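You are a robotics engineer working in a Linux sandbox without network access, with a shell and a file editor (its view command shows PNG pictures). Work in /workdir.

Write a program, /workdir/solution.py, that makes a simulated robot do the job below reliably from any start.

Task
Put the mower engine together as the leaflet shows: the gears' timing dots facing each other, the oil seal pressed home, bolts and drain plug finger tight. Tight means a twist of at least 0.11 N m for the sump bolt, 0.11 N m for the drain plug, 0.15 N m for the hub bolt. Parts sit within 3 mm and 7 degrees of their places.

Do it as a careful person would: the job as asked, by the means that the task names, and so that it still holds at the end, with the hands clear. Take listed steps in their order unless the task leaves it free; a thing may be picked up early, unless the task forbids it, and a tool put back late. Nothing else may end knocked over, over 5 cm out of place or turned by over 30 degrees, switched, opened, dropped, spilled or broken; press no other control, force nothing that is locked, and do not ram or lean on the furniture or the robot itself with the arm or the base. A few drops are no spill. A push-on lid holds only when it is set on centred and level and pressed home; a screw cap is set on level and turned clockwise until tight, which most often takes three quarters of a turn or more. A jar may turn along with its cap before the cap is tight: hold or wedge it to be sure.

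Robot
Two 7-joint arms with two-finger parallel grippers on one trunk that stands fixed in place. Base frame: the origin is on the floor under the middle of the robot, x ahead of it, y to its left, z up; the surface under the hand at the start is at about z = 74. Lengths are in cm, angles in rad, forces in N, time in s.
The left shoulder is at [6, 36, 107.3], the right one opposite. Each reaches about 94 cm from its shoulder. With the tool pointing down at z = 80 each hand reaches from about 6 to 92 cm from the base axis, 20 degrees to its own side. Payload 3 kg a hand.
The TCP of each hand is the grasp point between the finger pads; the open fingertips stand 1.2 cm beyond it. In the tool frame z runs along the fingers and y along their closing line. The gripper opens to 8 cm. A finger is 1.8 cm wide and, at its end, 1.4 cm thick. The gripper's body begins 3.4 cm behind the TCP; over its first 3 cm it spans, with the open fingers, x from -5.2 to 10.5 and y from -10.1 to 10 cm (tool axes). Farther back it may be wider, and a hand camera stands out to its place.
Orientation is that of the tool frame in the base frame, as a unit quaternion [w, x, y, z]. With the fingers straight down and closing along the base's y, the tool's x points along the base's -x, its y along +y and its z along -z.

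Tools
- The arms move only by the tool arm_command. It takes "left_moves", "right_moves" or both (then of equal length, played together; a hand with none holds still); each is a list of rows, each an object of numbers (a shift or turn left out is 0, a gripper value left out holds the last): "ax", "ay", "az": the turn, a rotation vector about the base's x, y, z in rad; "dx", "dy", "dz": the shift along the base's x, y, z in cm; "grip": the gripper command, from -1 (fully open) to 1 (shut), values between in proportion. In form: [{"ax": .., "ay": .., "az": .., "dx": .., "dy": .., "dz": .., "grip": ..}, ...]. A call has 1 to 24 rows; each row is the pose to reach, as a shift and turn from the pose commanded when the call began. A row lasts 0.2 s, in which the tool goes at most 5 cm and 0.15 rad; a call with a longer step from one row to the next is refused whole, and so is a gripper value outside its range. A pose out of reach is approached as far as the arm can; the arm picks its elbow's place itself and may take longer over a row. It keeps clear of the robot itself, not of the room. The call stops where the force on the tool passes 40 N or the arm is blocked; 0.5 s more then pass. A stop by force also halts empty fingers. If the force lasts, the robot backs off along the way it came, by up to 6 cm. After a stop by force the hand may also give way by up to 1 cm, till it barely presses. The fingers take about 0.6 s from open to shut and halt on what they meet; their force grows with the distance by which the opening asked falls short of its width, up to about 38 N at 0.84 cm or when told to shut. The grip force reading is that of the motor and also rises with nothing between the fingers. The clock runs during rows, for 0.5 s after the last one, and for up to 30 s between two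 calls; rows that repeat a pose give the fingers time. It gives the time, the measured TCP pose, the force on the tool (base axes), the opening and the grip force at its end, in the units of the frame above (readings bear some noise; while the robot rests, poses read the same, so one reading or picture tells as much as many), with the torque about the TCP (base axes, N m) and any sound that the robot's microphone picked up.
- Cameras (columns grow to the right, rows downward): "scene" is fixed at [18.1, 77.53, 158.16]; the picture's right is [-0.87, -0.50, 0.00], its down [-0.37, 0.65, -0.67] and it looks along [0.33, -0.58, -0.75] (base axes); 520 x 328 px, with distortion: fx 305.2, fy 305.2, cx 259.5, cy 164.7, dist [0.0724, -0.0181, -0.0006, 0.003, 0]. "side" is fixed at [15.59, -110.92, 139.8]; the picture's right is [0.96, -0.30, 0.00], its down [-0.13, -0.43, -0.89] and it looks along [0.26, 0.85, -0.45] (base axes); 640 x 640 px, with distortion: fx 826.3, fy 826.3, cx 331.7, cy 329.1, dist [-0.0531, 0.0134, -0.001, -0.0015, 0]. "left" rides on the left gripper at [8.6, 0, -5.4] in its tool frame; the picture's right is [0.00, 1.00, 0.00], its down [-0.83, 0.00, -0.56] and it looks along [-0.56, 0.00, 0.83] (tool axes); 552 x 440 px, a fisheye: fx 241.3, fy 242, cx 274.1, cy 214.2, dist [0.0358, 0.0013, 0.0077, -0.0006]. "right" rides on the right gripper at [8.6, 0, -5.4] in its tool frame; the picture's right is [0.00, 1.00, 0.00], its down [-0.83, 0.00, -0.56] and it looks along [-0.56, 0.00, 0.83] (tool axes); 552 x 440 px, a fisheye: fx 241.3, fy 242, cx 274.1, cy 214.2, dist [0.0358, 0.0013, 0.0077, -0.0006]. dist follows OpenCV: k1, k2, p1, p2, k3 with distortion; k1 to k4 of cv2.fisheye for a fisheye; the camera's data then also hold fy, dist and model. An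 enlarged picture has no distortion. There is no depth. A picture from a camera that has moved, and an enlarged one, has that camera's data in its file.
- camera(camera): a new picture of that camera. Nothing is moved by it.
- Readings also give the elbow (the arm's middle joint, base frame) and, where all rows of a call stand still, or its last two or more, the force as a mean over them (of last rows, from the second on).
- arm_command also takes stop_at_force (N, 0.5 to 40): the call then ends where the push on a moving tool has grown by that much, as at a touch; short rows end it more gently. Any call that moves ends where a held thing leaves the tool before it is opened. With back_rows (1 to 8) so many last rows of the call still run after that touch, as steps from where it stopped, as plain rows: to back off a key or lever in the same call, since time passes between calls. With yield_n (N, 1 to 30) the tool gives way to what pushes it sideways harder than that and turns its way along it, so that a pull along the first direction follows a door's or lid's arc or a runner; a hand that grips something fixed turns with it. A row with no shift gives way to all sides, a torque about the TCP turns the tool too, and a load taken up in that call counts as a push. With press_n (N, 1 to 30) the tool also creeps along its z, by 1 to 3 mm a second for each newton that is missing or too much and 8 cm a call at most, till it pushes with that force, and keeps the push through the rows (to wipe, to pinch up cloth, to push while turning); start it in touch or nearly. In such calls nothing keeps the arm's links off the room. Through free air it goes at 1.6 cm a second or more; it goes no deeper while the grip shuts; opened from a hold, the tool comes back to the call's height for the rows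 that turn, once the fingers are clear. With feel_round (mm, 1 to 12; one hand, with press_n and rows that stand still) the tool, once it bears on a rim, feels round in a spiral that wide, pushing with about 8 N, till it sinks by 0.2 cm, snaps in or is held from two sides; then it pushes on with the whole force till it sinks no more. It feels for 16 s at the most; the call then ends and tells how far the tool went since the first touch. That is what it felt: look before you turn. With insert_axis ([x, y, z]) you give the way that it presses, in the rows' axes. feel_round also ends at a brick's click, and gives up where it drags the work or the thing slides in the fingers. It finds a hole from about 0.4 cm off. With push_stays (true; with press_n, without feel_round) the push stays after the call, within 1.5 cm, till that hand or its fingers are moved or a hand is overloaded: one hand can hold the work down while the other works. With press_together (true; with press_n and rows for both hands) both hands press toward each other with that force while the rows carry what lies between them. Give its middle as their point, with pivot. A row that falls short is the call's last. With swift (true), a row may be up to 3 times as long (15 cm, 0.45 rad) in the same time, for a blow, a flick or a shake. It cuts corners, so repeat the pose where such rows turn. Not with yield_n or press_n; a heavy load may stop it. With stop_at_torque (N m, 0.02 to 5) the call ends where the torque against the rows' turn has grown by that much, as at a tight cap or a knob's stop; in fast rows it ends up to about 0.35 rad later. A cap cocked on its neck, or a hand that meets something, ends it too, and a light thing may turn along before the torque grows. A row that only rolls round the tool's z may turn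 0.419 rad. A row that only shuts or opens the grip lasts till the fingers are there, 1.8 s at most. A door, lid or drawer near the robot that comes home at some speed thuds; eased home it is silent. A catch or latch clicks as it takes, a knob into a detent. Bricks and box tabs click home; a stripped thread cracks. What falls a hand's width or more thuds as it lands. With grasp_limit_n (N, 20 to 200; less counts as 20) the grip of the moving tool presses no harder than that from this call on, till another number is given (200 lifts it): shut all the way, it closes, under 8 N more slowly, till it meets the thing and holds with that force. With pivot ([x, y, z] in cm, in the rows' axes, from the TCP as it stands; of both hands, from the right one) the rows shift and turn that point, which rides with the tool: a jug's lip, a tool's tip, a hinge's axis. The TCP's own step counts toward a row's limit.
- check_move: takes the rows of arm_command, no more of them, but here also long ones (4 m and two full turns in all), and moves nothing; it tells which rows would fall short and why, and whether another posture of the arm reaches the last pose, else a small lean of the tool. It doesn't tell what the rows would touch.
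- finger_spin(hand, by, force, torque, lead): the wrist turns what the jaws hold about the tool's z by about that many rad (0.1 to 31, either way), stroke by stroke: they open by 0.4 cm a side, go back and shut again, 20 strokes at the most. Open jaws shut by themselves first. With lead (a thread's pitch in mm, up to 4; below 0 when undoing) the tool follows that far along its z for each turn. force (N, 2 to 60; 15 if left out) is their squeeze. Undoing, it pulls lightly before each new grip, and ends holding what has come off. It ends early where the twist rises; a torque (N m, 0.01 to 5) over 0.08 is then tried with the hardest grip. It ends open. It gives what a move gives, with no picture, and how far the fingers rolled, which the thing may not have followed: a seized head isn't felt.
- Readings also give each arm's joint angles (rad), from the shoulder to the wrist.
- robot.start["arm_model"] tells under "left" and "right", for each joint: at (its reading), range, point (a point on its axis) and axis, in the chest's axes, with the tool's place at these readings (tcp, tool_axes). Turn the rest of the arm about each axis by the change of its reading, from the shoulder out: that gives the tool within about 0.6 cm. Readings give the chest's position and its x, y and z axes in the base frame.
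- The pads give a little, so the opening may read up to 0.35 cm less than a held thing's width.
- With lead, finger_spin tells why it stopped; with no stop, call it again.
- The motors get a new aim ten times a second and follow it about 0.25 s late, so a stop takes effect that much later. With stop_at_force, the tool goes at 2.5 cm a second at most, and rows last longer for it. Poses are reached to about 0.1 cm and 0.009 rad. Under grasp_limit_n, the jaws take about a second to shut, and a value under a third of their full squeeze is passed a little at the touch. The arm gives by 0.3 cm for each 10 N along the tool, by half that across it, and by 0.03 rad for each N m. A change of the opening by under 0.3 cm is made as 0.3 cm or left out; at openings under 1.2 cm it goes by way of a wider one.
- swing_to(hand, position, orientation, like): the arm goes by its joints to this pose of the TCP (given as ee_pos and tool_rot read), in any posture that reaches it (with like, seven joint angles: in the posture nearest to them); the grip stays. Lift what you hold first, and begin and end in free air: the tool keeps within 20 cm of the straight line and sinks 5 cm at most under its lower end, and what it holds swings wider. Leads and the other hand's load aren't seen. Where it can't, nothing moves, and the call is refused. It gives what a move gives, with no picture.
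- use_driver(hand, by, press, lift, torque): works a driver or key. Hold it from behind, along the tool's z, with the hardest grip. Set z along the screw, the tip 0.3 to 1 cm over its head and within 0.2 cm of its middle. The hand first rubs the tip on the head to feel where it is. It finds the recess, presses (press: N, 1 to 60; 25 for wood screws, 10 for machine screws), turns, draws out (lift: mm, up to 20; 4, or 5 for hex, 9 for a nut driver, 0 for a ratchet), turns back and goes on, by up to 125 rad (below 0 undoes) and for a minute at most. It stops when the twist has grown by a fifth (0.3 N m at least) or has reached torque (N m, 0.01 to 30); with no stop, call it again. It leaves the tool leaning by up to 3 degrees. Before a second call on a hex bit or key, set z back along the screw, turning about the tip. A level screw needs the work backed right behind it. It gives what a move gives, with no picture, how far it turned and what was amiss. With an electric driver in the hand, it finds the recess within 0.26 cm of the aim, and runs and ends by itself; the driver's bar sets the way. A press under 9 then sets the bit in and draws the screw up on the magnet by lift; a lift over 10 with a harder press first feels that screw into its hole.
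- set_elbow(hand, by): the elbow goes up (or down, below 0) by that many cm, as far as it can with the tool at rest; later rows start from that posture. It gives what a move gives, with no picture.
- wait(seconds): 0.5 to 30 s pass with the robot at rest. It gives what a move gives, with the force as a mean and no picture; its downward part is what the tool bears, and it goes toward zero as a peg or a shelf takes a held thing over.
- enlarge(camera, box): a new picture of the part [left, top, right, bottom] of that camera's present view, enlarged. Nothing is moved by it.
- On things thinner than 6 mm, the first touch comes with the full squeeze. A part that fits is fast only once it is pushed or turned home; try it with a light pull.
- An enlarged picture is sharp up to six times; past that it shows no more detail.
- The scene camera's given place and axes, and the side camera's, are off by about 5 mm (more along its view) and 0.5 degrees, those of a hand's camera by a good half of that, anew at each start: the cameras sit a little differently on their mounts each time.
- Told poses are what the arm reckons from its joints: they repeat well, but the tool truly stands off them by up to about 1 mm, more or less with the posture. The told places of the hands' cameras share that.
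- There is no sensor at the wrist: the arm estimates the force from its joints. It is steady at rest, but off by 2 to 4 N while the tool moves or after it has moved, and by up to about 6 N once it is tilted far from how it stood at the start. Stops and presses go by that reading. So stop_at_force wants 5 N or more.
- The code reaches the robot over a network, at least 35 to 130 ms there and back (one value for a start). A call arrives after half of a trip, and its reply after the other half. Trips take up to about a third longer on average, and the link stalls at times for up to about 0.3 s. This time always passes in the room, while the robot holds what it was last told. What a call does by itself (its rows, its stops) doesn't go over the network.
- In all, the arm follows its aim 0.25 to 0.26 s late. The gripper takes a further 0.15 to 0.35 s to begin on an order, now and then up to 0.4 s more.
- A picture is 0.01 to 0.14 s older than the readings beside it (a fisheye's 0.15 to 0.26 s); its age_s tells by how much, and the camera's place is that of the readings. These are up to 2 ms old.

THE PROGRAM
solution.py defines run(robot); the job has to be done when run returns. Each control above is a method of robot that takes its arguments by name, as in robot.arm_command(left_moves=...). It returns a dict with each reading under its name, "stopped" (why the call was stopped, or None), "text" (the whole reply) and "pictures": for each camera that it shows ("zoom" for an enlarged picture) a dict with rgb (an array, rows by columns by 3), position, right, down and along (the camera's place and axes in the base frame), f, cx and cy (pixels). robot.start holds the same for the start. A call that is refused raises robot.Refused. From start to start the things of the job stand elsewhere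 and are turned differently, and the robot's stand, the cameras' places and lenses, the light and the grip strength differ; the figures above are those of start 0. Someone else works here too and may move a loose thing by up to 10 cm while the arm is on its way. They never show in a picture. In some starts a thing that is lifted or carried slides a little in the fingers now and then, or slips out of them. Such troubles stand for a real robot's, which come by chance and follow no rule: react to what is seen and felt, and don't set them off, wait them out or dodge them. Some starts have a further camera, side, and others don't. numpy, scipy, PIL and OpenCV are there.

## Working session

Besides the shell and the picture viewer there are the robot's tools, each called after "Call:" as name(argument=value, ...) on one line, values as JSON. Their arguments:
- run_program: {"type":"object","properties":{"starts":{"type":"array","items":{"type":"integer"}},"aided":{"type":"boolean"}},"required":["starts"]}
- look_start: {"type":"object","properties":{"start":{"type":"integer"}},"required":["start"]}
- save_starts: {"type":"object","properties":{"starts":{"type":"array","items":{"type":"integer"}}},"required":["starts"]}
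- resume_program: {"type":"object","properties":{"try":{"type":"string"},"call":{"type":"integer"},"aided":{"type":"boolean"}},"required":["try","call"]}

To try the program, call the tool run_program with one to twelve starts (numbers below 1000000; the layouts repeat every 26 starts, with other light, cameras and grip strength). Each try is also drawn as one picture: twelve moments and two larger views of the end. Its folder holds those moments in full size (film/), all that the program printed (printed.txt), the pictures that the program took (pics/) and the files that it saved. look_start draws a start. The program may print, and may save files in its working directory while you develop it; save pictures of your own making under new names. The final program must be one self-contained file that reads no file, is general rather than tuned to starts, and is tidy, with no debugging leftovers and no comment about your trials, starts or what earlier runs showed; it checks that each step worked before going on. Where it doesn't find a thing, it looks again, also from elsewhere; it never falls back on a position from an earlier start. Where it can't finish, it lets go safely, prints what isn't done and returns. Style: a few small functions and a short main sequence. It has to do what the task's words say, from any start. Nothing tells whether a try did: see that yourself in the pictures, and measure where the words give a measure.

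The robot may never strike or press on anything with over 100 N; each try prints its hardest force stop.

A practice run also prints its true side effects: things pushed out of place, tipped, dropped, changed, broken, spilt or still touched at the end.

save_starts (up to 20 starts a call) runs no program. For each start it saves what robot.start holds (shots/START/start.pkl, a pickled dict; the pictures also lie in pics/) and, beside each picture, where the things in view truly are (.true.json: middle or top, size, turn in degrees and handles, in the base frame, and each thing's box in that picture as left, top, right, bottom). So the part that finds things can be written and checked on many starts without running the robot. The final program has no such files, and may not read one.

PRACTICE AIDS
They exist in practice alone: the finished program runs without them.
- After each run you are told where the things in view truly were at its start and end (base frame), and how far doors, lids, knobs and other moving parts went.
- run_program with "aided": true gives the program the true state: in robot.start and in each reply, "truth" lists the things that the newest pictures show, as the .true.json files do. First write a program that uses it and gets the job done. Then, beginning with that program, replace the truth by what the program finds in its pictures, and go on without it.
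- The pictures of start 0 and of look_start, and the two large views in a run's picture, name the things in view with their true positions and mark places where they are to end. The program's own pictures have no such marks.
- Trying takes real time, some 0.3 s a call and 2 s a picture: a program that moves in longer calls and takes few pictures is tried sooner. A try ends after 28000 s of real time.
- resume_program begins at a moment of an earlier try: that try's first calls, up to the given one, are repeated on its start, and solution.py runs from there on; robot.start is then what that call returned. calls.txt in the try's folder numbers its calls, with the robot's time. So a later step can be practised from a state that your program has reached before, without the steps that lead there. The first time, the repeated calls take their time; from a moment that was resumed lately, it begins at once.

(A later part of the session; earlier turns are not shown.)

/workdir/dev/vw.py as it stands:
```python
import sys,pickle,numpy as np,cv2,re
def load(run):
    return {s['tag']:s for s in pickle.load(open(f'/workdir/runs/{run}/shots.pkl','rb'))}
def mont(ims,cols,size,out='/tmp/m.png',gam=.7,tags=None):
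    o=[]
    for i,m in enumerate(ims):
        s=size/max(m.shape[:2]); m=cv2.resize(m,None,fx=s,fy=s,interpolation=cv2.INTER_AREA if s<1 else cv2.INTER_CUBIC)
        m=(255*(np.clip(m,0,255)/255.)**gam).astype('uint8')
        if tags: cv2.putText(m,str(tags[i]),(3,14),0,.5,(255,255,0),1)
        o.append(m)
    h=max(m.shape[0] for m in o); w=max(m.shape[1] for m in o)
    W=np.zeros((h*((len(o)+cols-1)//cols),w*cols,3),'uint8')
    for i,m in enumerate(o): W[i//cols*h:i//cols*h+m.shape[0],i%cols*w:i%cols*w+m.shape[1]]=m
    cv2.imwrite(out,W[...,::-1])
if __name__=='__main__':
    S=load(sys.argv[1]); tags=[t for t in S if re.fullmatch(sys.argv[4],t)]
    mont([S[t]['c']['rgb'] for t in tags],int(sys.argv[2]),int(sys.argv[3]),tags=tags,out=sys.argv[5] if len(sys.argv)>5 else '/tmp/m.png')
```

```bash
cd /workdir && cat src/a_geometry.py src/b_models.py
```

```text
"""Assemble the mower engine in the order of its leaflet.

Every part is a small model made of upright prisms. The models are fitted to the edges in the hand
cameras' pictures, and the same prisms keep the hands clear of the bench. Lengths are in cm.
"""
import functools
import itertools
import math

import cv2
import numpy as np
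from scipy.spatial.transform import Rotation

inv = np.linalg.inv
norm = np.linalg.norm
rad = math.radians
X, Y, Z = np.eye(3)


# ------------------------------------------------------------------------------------- geometry

def turn(vector):
    return Rotation.from_rotvec(vector).as_matrix()


def pose(place=(0, 0, 0), axes=np.eye(3)):
    frame = np.eye(4)
    frame[:3, :3], frame[:3, 3] = axes, place
    return frame


def flat(x, y, z=0., yaw=0.):
    return pose((x, y, z), turn(yaw * Z))


def shifted(frame, shift):
    return pose(frame[:3, 3] + shift, frame[:3, :3])


def turned(frame, vector, centre):
    """The frame turned by a rotation vector about a point."""
    rotation = turn(vector)
    return pose(centre + rotation @ (frame[:3, 3] - centre), rotation @ frame[:3, :3])


def carry(frame, points):
    return np.asarray(points) @ frame[:3, :3].T + frame[:3, 3]


def rotation_between(start, end):
    return Rotation.from_matrix(end[:3, :3] @ start[:3, :3].T).as_rotvec()


def heading(vector):
    return math.atan2(vector[1], vector[0])


def wrap(angle, period=2 * math.pi):
    return (angle + period / 2) % period - period / 2


def unit(vectors):
    return vectors / (norm(vectors, axis=-1, keepdims=True) + 1e-12)


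def tilt_of(frame):
    return math.acos(np.clip(frame[2, 2], -1, 1))


def hull(circles, steps):
    angles = (np.arange(steps) + .5) * 2 * math.pi / steps
    ring = np.c_[np.cos(angles), np.sin(angles)]
    points = (circles[:, None, :2] + circles[:, None, 2:] * ring).reshape(-1, 2)
    return cv2.convexHull(points.astype('f4'))[:, 0].astype(float)


class Prism:
    """An upright solid over the hull of circles (x, y, r); with a wall thickness it is hollow."""

    def __init__(self, circles, low, high, wall=None, seen='top bottom side'):
        self.circles = np.array(circles, float).reshape(-1, 3)
        self.low, self.high, self.wall, self.seen = low, high, wall, seen
        corners = hull(self.circles, 24)
        sides = np.roll(corners, -1, 0) - corners
        self.normals = unit(np.c_[sides[:, 1], -sides[:, 0]])
        self.offsets = (self.circles[:, :2] @ self.normals.T + self.circles[:, 2:]).max(0)
        self.middle = (corners.min(0) + corners.max(0)) / 2
        self.radius = norm(corners - self.middle, axis=1).max()

    def beside(self, points):
        """Level distance from the outer outline."""
        if len(self.circles) == 1:
            return norm(points[..., :2] - self.circles[0, :2], axis=-1) - self.circles[0, 2]
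        return (points[..., :2] @ self.normals.T - self.offsets).max(-1)

    def distance(self, points):
        side = self.beside(points)
        if self.wall:
            side = np.maximum(side, -side - self.wall)
        end = np.maximum(points[..., 2] - self.high, self.low - points[..., 2])
        return np.hypot(np.maximum(side, 0), np.maximum(end, 0)) + np.minimum(np.maximum(side, end), 0)

    def hides(self, points, eye, skin=.025):
        ray = eye - points
        planes = np.r_[np.c_[self.normals, 0 * self.offsets], [Z, -Z]]
        room = np.r_[self.offsets, self.high, -self.low] - skin - points @ planes.T
        rate = ray @ planes.T + 1e-12
        enter = np.where(rate < 0, room / rate, 0).max(1, initial=0)
        leave = np.where(rate > 0, room / rate, 1).min(1, initial=1)
        hidden = enter < leave
        if self.wall:
            ends = points + np.stack([enter, leave])[..., None] * ray
            hidden &= self.beside(ends).max(0) > skin - self.wall
        return hidden

    def outlines(self, spacing):
        """Points along the outer and the inner outline, with normals that point into the air."""
        for inset, sign in ((0, 1), (self.wall, -1))[:2 if self.wall else 1]:
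            corners = hull(self.circles - [0, 0, inset], 96)
            corners = np.r_[corners, corners[:1]]
            length = np.r_[0, np.cumsum(norm(np.diff(corners, axis=0), axis=1))]
            count = max(16, int(length[-1] / spacing))
            at = (np.arange(count) + .5) * length[-1] / count
            point, ahead, behind = (np.c_[np.interp(at + d, length, corners[:, 0]),
                                          np.interp(at + d, length, corners[:, 1]), 0 * at] for d in (0, .02, -.02))
            yield point, sign * np.cross(unit(ahead - behind), Z)


class Gear(Prism):
    """A toothed disc; flank lists (radius, half width) from a tooth's root to its tip."""

    def __init__(self, count, first, flank, low, high):
        super().__init__([(0, 0, flank[-1][0] - .1)], low, high, seen='top')
        self.count, self.first, self.flank = count, first, np.array(flank)

    def outlines(self, spacing):
        side = np.c_[self.flank, 0 * self.flank[:, 0]]
        side = np.r_[side * [1, -1, 1], side[::-1]]
        point, normal = (side[1:] + side[:-1]) / 2, np.cross(unit(side[1:] - side[:-1]), Z)
        turns = turn((self.first + np.arange(self.count) * 2 * math.pi / self.count)[:, None] * Z)
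        yield (point @ turns.mT).reshape(-1, 3), (normal @ turns.mT).reshape(-1, 3)


def disc(radius, low, high, bore=0, at=(0, 0), **options):
    return Prism([(*at, radius)], low, high, radius - bore if bore else None, **options)


def box(x0, x1, y0, y1, low, high, **options):
    return Prism([(x, y, 0) for x in (x0, x1) for y in (y0, y1)], low, high, **options)


def hexagon(width, low, high, at=(0, 0), **options):
    corners = [(at[0] + width / 3 ** .5 * math.sin(a), at[1] + width / 3 ** .5 * math.cos(a), 0)
               for a in np.arange(6) * math.pi / 3]
    return Prism(corners, low, high, **options)


class Model:
    """A union of prisms, with the edges that a camera can see on it."""

    def __init__(self, prisms, spacing=.15):
        self.prisms, self.spacing = prisms, spacing
        self.height = max(prism.high for prism in prisms)
        self.radius = max(norm(prism.middle) + prism.radius for prism in prisms)

    def distance(self, points):
        return np.min([prism.distance(points) for prism in self.prisms], 0)

    def bare(self, points, owner):
        return np.all([(prism is owner) | (prism.distance(points) > 0) for prism in self.prisms], 0)

    def hides(self, points, eye):
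        return np.any([prism.hides(points, eye) for prism in self.prisms], 0)

    def creases(self):
        found = [np.zeros((0, 9))]
        for prism in self.prisms:
            for point, normal in prism.outlines(self.spacing):
                for name, z, inward in (('top', prism.high, -Z), ('bottom', prism.low, Z)):
                    if name in prism.seen:
                        edge = point + z * Z
                        bare = self.bare(edge + .03 * (normal + inward), prism)
                        found.append(np.c_[edge, np.cross(Z, normal), edge - .1 * normal][bare])
        return np.concatenate(found)

    def edges(self, eye):
        """Rows of (point, tangent, a spot on the material beside it) that are visible from eye."""
        found = [self.creases]
        for prism in self.prisms:
            x, y, radius = prism.circles[0]
            away = math.hypot(eye[0] - x, eye[1] - y)
            if 'side' in prism.seen and len(prism.circles) == 1 and away > 1.5 * radius:
                heights = np.arange(prism.low + self.spacing / 2, prism.high, self.spacing)
                for sign in (-1, 1):
                    angle = heading((eye[0] - x, eye[1] - y)) + sign * math.acos(radius / away)
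                    normal = np.array([math.cos(angle), math.sin(angle), 0])
                    edge = np.array([x, y, 0]) + radius * normal + heights[:, None] * Z
                    bare = self.bare(edge + .03 * normal, prism)
                    found.append(np.c_[edge, np.tile(Z, (len(edge), 1)), edge - .15 * normal][bare])
        found = np.concatenate(found)
        return found[~self.hides(found[:, :3], eye)]

    def skin(self, spacing):
        """Points spread over the outer surface."""
        found = []
        for prism in self.prisms:
            rim = next(prism.outlines(spacing))[0]
            rim = np.r_[rim, np.c_[prism.circles[:, :2], 0 * prism.circles[:, 2]]]
            heights = np.linspace(prism.low, prism.high, 2 + int((prism.high - prism.low) / spacing))
            found += [rim + z * Z for z in heights]
            axis = np.arange(-prism.radius, prism.radius, spacing)
            lid = np.array([(*(prism.middle + (x, y)), 0) for x in axis for y in axis])
            found += [lid[prism.beside(lid) < 0] + z * Z for z in (prism.low, prism.high)]
        return np.concatenate(found)


# --------------------------------------------------------------------------------------- models
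# The bench frame has its origin on the bench top under the crankshaft; the cylinder points along x.

BOLT_HOLES = [(-8.03, -4.90), (4.50, 8.965), (4.29, -4.81), (-6.30, 7.866)]
DOWEL_HOLES = [(-1.924, -6.307), (-.872, 11.05)]
CAM, GOVERNOR, STRAINER, DRAIN = (0, 5.4), (-5.01, 4.04), (-5.39, -2.40), (-2.98, 5.79)


def wall(grown=0.):
    return [(*at, radius + grown) for at, radius in
            (((0, 0), 5.79), (CAM, 5.08), (GOVERNOR, 3.18), (STRAINER, 2.98))]


def ears(holes, radius, high, bore):
    return [disc(radius, 0, high, bore, at, seen='top') for at in holes]


PLATE = box(-10.18, 8.37, -8.38, 12.77, 0, .6, seen='')
CRANK = [disc(1.25, 7, 13.9, seen='side'), disc(1.1, 13.9, 18., seen='side'), disc(.96, 18., 18.15, .61, seen='top')]
CASE = Model([Prism(wall(), 0, 8, .78, seen='top'), *ears(BOLT_HOLES, .985, 8, .435), *ears(DOWEL_HOLES, .985, 8, .53),
              *CRANK, PLATE, disc(4, 0, 6.25, seen=''), disc(1.5, 0, 7, seen=''),
              disc(1.44, 0, 7.22, 1.17, STRAINER, seen='top'), disc(.8, 0, 7, at=GOVERNOR, seen=''),
              disc(.35, 7, 10, at=GOVERNOR, seen='side'),
              box(5.6, 8.5, -3, 3, 0, 7, seen=''), box(8.3, 12.3, -4, 4, 0, 7.6, seen=''),
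              *(disc(.55, 0, 1.1, at=(x, y), seen='') for x in (-9.48, 7.67) for y in (-7.68, 12.07))], .25)
RACKS = Model([box(-7.7, -4.2, -39.2, -19.4, 0, 4.75), box(-15.2, -11.7, -35.4, -27.3, 0, 1.35),
               box(-1.2, 2.3, -16.2, -12.4, 0, 3.), box(7, 10.6, 29.4, 33, 0, 2.1),
               box(4.8, 5.9, -36.8, -16.8, 0, 1.2), box(11.1, 12.2, -36.8, -16.8, 0, 1.2),
               box(5.9, 11.1, -27.6, -26, 0, .4), disc(1.7, 0, 1.4, at=(-13.5, -21.3)),
               disc(1.2, 0, 2.2, at=(-13.5, -21.3))], .4)


def flange_bolt(radius, length, tip, flange, head, top):
    return Model([disc(tip, 0, .25, seen='bottom'), disc(radius, .25, length, seen='side'),
                  disc(flange, length, length + .17, seen='top bottom'), disc(head, length, top, seen='top side')])


MODELS = {
    'crank gear': Model([disc(2, 0, 1.1, 1.27, seen=''), disc(1.55, 1.1, 2.2, 1.27, seen='top side')]),
    'camshaft': Model([disc(.7, 0, 4.7, seen=''), disc(1.3, 1.6, 4.7, seen=''), disc(3.75, 4.7, 5.79, 2.8, seen=''),
                       disc(2.8, 4.7, 5.8, seen='top'), disc(.7, 5.8, 7.82, seen='top side'),
                       disc(.52, 7.82, 8, seen='top')]),
    'strainer': Model([disc(1, 0, 3)], .1),
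    'governor gear': Model([disc(1.8, 0, 1.15, .38, seen=''), disc(.8, 1.15, 2.1, .38)], .1),
    'washer': Model([disc(1.9, 0, .3, 1.28)]),
    'spool': Model([disc(1, 0, .22), disc(.65, .22, 1.4)], .1),
    'dowel': Model([disc(.4, 0, .1, seen=''), disc(.5, .1, 2.3), disc(.4, 2.3, 2.4, seen='top')], .08),
    'gasket': Model([Prism(wall(.04), 0, .12, .87, seen='top'), *ears(BOLT_HOLES, 1.02, .12, .43),
                     *ears(DOWEL_HOLES, 1.02, .12, .5)], .25),
    'cover': Model([Prism(wall(-.4), 0, 2.96, seen='top'), Prism(wall(), 0, 1.06, seen=''),
                    *ears(BOLT_HOLES, .985, 2.96, .453), *ears(DOWEL_HOLES, .985, 1.06, .537),
                    disc(2.18, 2.96, 5.28, 1.77, seen='top side'), disc(1.9, 2.96, 4.65, 1.27, seen='top'),
                    disc(1.08, 2.96, 3.46, .65, DRAIN, seen='top')], .2),
    'sump bolt': flange_bolt(.39, 4.2, .25, .84, .71, 5.16),
    'drain plug': Model([disc(.6, 0, 1.2, seen='side bottom'), disc(1.14, 1.2, 1.37, seen='top bottom'),
                         hexagon(1.68, 1.37, 2.15, seen='top')], .1),
    'seal': Model([disc(1.69, 0, .92, 1.27)]),
    'pulley': Model([disc(2.4, 0, .15, 1.125, seen='bottom'), disc(1.6, .15, 1.65, 1.125, seen=''),
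                     disc(2.4, 1.65, 1.8, 1.125, seen='top')]),
    'hub': Model([disc(1.6, 0, 2.45, 1.125, seen='bottom side'), disc(2.6, 2.45, 3.12, .53),
                  disc(2.52, 3.12, 3.2, .62, seen='top')]),
    'hub bolt': flange_bolt(.48, 2.3, .35, 1.1, .87, 3.4),
}

HAND_BODY = [box(-2.1, 2.1, -10.1, 10.1, -5, -3.4), box(-2.6, 2.6, -10.1, 10.1, -7, -5),
             box(-3.15, 3.15, -10.1, 10.1, -10.5, -7), box(-5.25, -2, -1.7, 1.7, -8.2, -4.4)]
HAND_REAR = [box(8.3, 10.9, -1.3, 1.3, -6, -4.8), box(7.5, 10.9, -1.3, 1.3, -8.4, -6), box(3, 7.5, -.8, .8, -9.8, -7.),
             disc(4.4, -16, -10.5), box(-3, 3, -8.5, -2, -14.5, -10.7)]
BODY_SKIN = Model(HAND_BODY + HAND_REAR).skin(.9)


def fingers(opening):
    steps = ((0, 1.4, -.6, 1.2), (.3, 2.1, -1.5, -.6), (.8, 2.7, -3.4, -1.5))
    return [box(-.9, .9, side * (opening / 2 + inner), side * (opening / 2 + outer), low, high)
            for side in (-1, 1) for inner, outer, low, high in steps]
```

```bash
cd /workdir && cat src/c_vision.py src/d_arms.py dev/lib.py
```

```text
# --------------------------------------------------------------------------------------- vision

class View:
    """One picture with its camera; mount is the correction of the camera's told place."""

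    def __init__(self, picture, mount, screens=()):
        self.lens, self.rgb, self.screens = picture, picture.get('rgb'), list(screens)
        u, _, v = np.linalg.svd(np.c_[picture['right'], picture['down'], picture['along']])
        self.told = pose(picture['position'], u @ v)
        self.set_mount(mount)

    def set_mount(self, mount):
        self.mount = np.array(mount, float)
        self.frame = self.told @ pose(mount[:3], turn(mount[3:]))
        self.eye = self.frame[:3, 3]

    def pixels(self, points):
        x, y, z = np.moveaxis((points - self.eye) @ self.frame[:3, :3], -1, 0)
        if self.lens.get('model') == 'fisheye':
            off = np.hypot(x, y) + 1e-9
            angle = np.arctan2(off, z)
            gain = angle * np.polyval([*self.lens['dist'][::-1], 1], angle ** 2) / off
        else:
            gain = 1 / np.maximum(z, .1)
        return np.stack([self.lens['f'] * gain * x + self.lens['cx'],
                         self.lens.get('fy', self.lens['f']) * gain * y + self.lens['cy']], -1)

    def scale(self, point):
        """Pixels per cm at a point."""
        return self.lens['f'] / max(2., (point - self.eye) @ self.frame[:3, 2])

    def covers(self, pixels, border=3):
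        return ((pixels > border) & (pixels < np.array(self.rgb.shape[1::-1]) - 1 - border)).all(-1)

    def sees(self, points, screens=()):
        clear = self.covers(self.pixels(points))
        for model, frame in (*self.screens, *screens):
            back = inv(frame)
            clear[clear] = ~model.hides(carry(back, points[clear]), carry(back, self.eye))
        return clear

    def tones(self):
        return cv2.GaussianBlur(np.sqrt(self.rgb.astype('f4') + 4), (0, 0), 1.1)

    def sample(self, pixels):
        grid = pixels.astype('f4').reshape(len(pixels), -1, 2)
        return cv2.remap(self.tones, grid, None, cv2.INTER_LINEAR, borderMode=cv2.BORDER_REPLICATE).reshape(
            *pixels.shape[:-1], 3)

    def slopes(self):
        return [cv2.Sobel(self.tones, -1, *order, scale=1 / 8) for order in ((1, 0), (0, 1))]

    def grain(self):
        """The slope of the tones that noise alone gives."""
        return max(.02, float(np.percentile(norm(self.slopes[0][::3, ::3], axis=-1), 45)))

    def edge_maps(self):
        """How clearly each pixel lies on an edge, for eight directions of the edge's normal."""
        dx, dy = self.slopes
        xx, xy, yy = ((a * b).sum(-1) for a, b in ((dx, dx), (dx, dy), (dy, dy)))
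        across = [np.sqrt(np.maximum(0, xx * math.cos(a) ** 2 + xy * math.sin(2 * a) + yy * math.sin(a) ** 2))
                  for a in np.arange(8) * math.pi / 8]
        excess = np.stack([across[k] - 1.5 * across[k - 4] for k in range(8)], -1) - 1.5 * self.grain
        return (255 * np.tanh(np.maximum(excess, 0) / (.05 + 2 * self.grain))).astype('u1')

    def model_edges(self, model, frame, screens):
        """The visible edge points of a model, their pixel normals and spots on its material."""
        edges = model.edges(carry(inv(frame), self.eye))
        edges = edges[self.sees(carry(frame, edges[:, :3]), screens)]
        points = carry(frame, edges[:, :3])
        along = self.pixels(carry(frame, edges[:, :3] + .01 * edges[:, 3:6])) - self.pixels(points)
        return points, unit(along[:, ::-1] * [1, -1]), carry(frame, edges[:, 6:])

    def match(self, pixels, normals, reach):
        """For each pixel, how far along its normal the likeliest edge lies, and whether there is one."""
        steps = np.arange(-math.ceil(reach) - 2, math.ceil(reach) + 3.)
        profile = self.sample(pixels[:, None] + normals[:, None] * steps[:, None])
        slope, steps = norm(profile[:, 2:] - profile[:, :-2], axis=-1) / 2, steps[2:-2]
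        before, here, after = slope[:, :-2], slope[:, 1:-1], slope[:, 2:]
        peak = (here >= before) & (here > after) & (here > .02 + 2.5 * self.grain)
        best = np.argmax(peak * np.sqrt(here) * np.exp(-1.2 * (steps / reach) ** 2), 1)
        rows = np.arange(len(pixels)), best
        fraction = (before - after)[rows] / np.minimum(2 * (before - 2 * here + after)[rows], -1e-6)
        return steps[best] + np.clip(fraction, -.5, .5), peak[rows]


def search(model, views, frames, shifts, step, screens=()):
    """Edge scores of the model, for each of the frames under each of the shifts."""
    scores, counts = np.zeros((2, len(frames), len(shifts)))
    for view in views:
        width = 1 + 2 * int(.6 * step * view.scale(frames[0][:3, 3]))
        maps = cv2.dilate(view.edge_maps, cv2.getStructuringElement(cv2.MORPH_ELLIPSE, (width, width)))
        for k, frame in enumerate(frames):
            points, normals, _ = view.model_edges(model, frame, screens)
            some = slice(None, None, 1 + len(points) // 160)
            pixels = view.pixels(points[some] + shifts[:, None])
            inside = view.covers(pixels)
            u, v = np.moveaxis((pixels + .5).astype(int) * inside[..., None], -1, 0)
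            way = np.round(np.arctan2(normals[some, 1], normals[some, 0]) * 8 / math.pi).astype(int) % 8
            scores[k] += (maps[v, u, way] * inside).sum(1) / 255
            counts[k] += inside.sum(1)
    return scores / np.maximum(counts, 1 + .6 * counts.max())


def refine(model, views, frame, slack, reach=.3, screens=(), axes=np.eye(3), centre=(0, 0, 0)):
    """Fit a model's pose to the pictures' edges; returns the pose and the share of edges that fit.

    slack is the spread of shift and turn (about centre) along the given axes. Six more numbers
    set the cameras' mount free as well.
    """
    slack = np.r_[slack, np.zeros(12 - len(slack))]
    free, mount, middle = np.flatnonzero(slack), views[0].mount, carry(frame, centre)

    def state(x):
        for view in views if slack[6:].any() else ():
            view.set_mount(mount + x[6:])
        return shifted(turned(frame, axes @ x[3:6], middle), axes @ x[:3])

    x, share = np.zeros(12), 0.
    for spread in np.geomspace(reach, .05, 3 + int(reach / .1)).tolist() + [.05]:
        now, pairs, total = state(x), [], 0
        for view in views:
            points, normals, _ = view.model_edges(model, now, screens)
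            total += len(points)
            if len(points):
                width, pixels = max(2., spread * view.scale(middle)), view.pixels(points)
                offset, found = view.match(pixels, normals, width)
                goals = (pixels * normals).sum(1) + offset
                pairs.append((view, carry(inv(now), points[found]), normals[found], goals[found], .3 * width))

        def misses(x):
            now = state(x)
            return np.concatenate([((view.pixels(carry(now, points)) * normals).sum(1) - goals) / sigma
                                   for view, points, normals, goals, sigma in pairs])

        if sum(len(pair[1]) for pair in pairs) < 12:
            return frame, 0.
        miss, prior = misses(x), x[free] / slack[free]
        rates = np.array([(misses(x + 1e-3 * slack * (np.arange(12) == k)) - miss) / 1e-3 for k in free]).T
        step = np.zeros(len(free))
        for _ in range(6):
            weighted = rates.T * .3 / (1 + (miss + rates @ step) ** 2) ** 1.5
            step = -np.linalg.solve(weighted @ rates + np.eye(len(free)), weighted @ miss + prior)
        x[free] += step * slack[free]
        share = np.exp(-(miss + rates @ step) ** 2 / 8).sum() / total
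    return state(x), share


# ----------------------------------------------------------------------------------------- arms

DOWN = pose(axes=np.diag([-1., 1., -1.]))


class Trouble(Exception):
    """A step went wrong; the text says how."""


class Arm:
    """The kinematics of one arm, for many postures at once."""

    def __init__(self, start, name):
        model, chest = start['arm_model'][name], pose(start['chest position'], np.array(start['chest axes']).T)
        self.zero, self.range = np.array(model['at']), np.array(model['range'])
        self.points, self.axes = carry(chest, model['point']), unit(np.array(model['axis']) @ chest[:3, :3].T)
        self.tool = chest @ pose(model['tcp'], np.array(model['tool_axes']).T)
        self.shoulder = self.points[0]

    def forward(self, joints):
        frames = np.tile(np.eye(4), (len(joints), 1, 1))
        points, axes = np.zeros((2, len(joints), 7, 3))
        for k in range(7):
            axes[:, k] = frames[:, :3, :3] @ self.axes[k]
            points[:, k] = frames[:, :3, :3] @ self.points[k] + frames[:, :3, 3]
            frames[:, :3, 3] -= points[:, k]
            frames[:, :3] = turn(axes[:, k] * (joints[:, k] - self.zero[k])[:, None]) @ frames[:, :3]
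            frames[:, :3, 3] += points[:, k]
        return frames @ self.tool, points, axes

    def solve(self, goals, joints, rounds=30):
        """Postures for the goals from the given ones, and their strain (inf where none is found)."""
        low, high = (self.range + [.1, -.1]).T
        for step in range(rounds + 1):
            tools, points, axes = self.forward(joints)
            error = np.c_[(goals[:, :3, 3] - tools[:, :3, 3]) / 30,
                          Rotation.from_matrix(goals[:, :3, :3] @ tools[:, :3, :3].mT).as_rotvec()]
            pinch = np.maximum(0, low + .4 - joints) - np.maximum(0, joints - high + .4)
            if step == rounds:
                strain = 4 * (pinch ** 2).sum(1) + .3 * joints[:, 2] ** 2 + .1 * joints[:, 4] ** 2
                return joints, np.where((norm(error, axis=1) < .004) & (joints[:, 3] > .55), strain, np.inf)
            rates = np.concatenate([np.cross(axes, tools[:, None, :3, 3] - points) / 30, axes], 2).mT
            ease = (pinch - joints * [0, 0, .15, 0, .05, 0, 0]) * (step < rounds - 8)
            rest = error - (rates @ ease[..., None])[..., 0]
            change = ease + (rates.mT @ np.linalg.solve(rates @ rates.mT + 1e-3 * np.eye(6), rest[..., None]))[..., 0]
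            joints = np.clip(joints + change / np.maximum(1, 2.5 * abs(change).max(1, keepdims=True)), low, high)

    def postures(self, goals):
        """The easiest posture for each goal, and its strain."""
        seeds = np.tile([0, .3, 0, 1.7, 0, 1.2, 0], (3, len(goals), 1))
        seeds[..., 0] = np.arctan2(*(goals[:, 1::-1, 3] - self.shoulder[1::-1]).T) * self.axes[0, 2]
        seeds[..., 6] = np.array([-2.7, -.8, 1.1])[:, None]
        joints, strain = self.solve(np.tile(goals, (3, 1, 1)), seeds.reshape(-1, 7))
        best = strain.reshape(3, -1).argmin(0) * len(goals) + np.arange(len(goals))
        return joints[best], strain[best]

    def balls(self, joints):
        """Centres of balls of about 5.5 cm radius that fill the forearm and the wrist."""
        _, points, axes = self.forward(joints)
        elbow, wrist, across = points[:, 3], points[:, 4], axes[:, 5]
        return np.stack([wrist + share * (elbow - wrist) + side * across
                         for share in (0, .2, .4) for side in (-7, 0, 7)], 1)


class Hand:
    """One arm with its gripper and camera."""

    def __init__(self, robot, name, readings):
        self.robot, self.name, self.readings = robot, name, readings
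        self.arm, self.mount = Arm(robot.start, name), np.zeros(6)
        self.lens = {key: value for key, value in robot.start['pictures'][name].items() if key != 'rgb'}
        self.size = np.array(robot.start['pictures'][name]['rgb'].shape[1::-1])
        self.camera = inv(self.tool) @ View(self.lens, self.mount).told

    def call(self, control, **arguments):
        reply = getattr(self.robot, control)(**arguments)
        self.readings.update(reply)
        return reply

    def reading(self, name):
        return np.array(self.readings[f'{self.name}_{name}'])

    @property
    def tool(self):
        return pose(self.reading('ee_pos'), Rotation.from_quat(np.roll(self.reading('tool_rot'), -1)).as_matrix())

    @property
    def opening(self):
        return float(self.reading('opening'))

    def send(self, steps, grip=None, **options):
        rows = [dict(zip(('dx', 'dy', 'dz', 'ax', 'ay', 'az'), map(float, step))) for step in steps]
        if grip is not None:
            rows = [{**row, 'grip': float(np.clip(1 - grip / 4, -1, 1))} for row in rows]
        return self.call('arm_command', **{self.name + '_moves': rows}, **options)

    def grip(self, opening, **options):
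        self.send(np.zeros((2, 6)), opening, **options)

    def move(self, goal, guard=None, stride=3., **options):
        """Go straight to a pose; a guard stops at that force. Returns whether nothing stopped it."""
        way = np.r_[goal[:3, 3] - self.tool[:3, 3], rotation_between(self.tool, goal)]
        count = math.ceil(max(norm(way[:3]) / stride, norm(way[3:]) / .12, 1))
        if guard:
            options['stop_at_force'] = guard
        for done in range(0, count, 22):
            shares = np.minimum(np.arange(1, min(22, count - done) + 3), min(22, count - done)) / count
            if self.send(shares[:, None] * way, **options)['stopped']:
                return False
        return True

    def creep(self, goal, guard=10., stride=1.):
        """A guarded move that goes on as long as it gains ground. Returns the distance still to go."""
        left = math.inf
        for _ in range(6):
            free = self.move(goal, guard, stride)
            before, left = left, norm(goal[:3, 3] - self.tool[:3, 3])
            if free or left < .05 or left > before - .08:
                break
        return left

    def swing(self, goal, joints):
        turn_to = np.roll(Rotation.from_matrix(goal[:3, :3]).as_quat(), 1)
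        self.call('swing_to', hand=self.name, position=goal[:3, 3].tolist(), orientation=turn_to.tolist(),
                  like=joints.tolist())

    def view_from(self, tool):
        """What the camera would see from a pose of the tool; it has no picture."""
        camera = tool @ self.camera
        axes = dict(zip(('right', 'down', 'along', 'position'), camera[:3].T))
        return View({**self.lens, **axes}, self.mount, [(Model(HAND_BODY + fingers(self.opening)), tool)])

    def look(self, points):
        """An enlarged picture that takes in the points."""
        aim = self.view_from(self.tool)
        pixels = aim.pixels(np.asarray(points))
        half = np.clip(np.ptp(pixels, axis=0).max() / 2, 46, 190)
        middle = np.clip((pixels.min(0) + pixels.max(0)) / 2, half, self.size - half)
        frame = np.r_[middle - half, middle + half].astype(int).tolist()
        return View(self.robot.enlarge(camera=self.name, box=frame)['pictures']['zoom'], self.mount, aim.screens)
"""dev: load all src modules into one namespace + drawing helpers"""
import sys,glob,pickle,re,time
sys.path.insert(0,'/workdir/dev')
for f in sorted(glob.glob('/workdir/src/[a-y]_*.py')):
    exec(compile(open(f).read(),f,'exec'),globals())
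from vw import load,mont
np.set_printoptions(precision=3,suppress=True,linewidth=170)
def qpose(s): q=s['q']; return pose(s['p'],Rotation.from_quat([q[1],q[2],q[3],q[0]]).as_matrix())
def overlay(view,items,screens=(),crop=None,size=None):
    im=view.rgb.copy()
    allp=[]
    k=1 if crop is None else 2
    im=cv2.resize(im,None,fx=k,fy=k,interpolation=cv2.INTER_CUBIC)
    for model,T in items:
        P,n,_=view.model_edges(model,T,screens)
        if not len(P): continue
        px=view.pixels(P); off,ok=view.match(px,n,max(2,.05*view.scale(T[:3,3]))); allp.append(px)
        for u,o,f in zip(px,off,ok):
            u=(u+.5)*k-.5
            cv2.circle(im,(int(u[0]*16),int(u[1]*16)),12,(0,255,0) if f and abs(o)<max(1,.025*view.scale(T[:3,3])) else (255,0,255),-1,cv2.LINE_AA,4)
    if crop is not None and allp:
        p=np.concatenate(allp)*k; c=(p.min(0)+p.max(0))/2; h=(p.max(0)-p.min(0)).max()/2*crop+10
        im=cv2.getRectSubPix(im,(int(2*h),int(2*h)),tuple(map(float,c)))
    return im
def show(T): return f'{T[:3,3]} yaw {np.degrees(heading(T[:3,0])):.2f} axis {T[:3,2]}'
import json
def truths(n):
    T={}
    for f in glob.glob(f'/workdir/shots/{n}/pics/*.true.json'):
        d=json.load(open(f))
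        for t in (d if isinstance(d,list) else d['things']): T[(t['name'],tuple(t['centre']))]=t
    return list(T.values())
def true_bench(n):
    g=[t for t in truths(n) if 'gasket' in t['name']][0]['centre']; return flat(g[0]-8.1,g[1]+26.6,74)
def start(n): return pickle.load(open(f'/workdir/shots/{n}/start.pkl','rb'))
```

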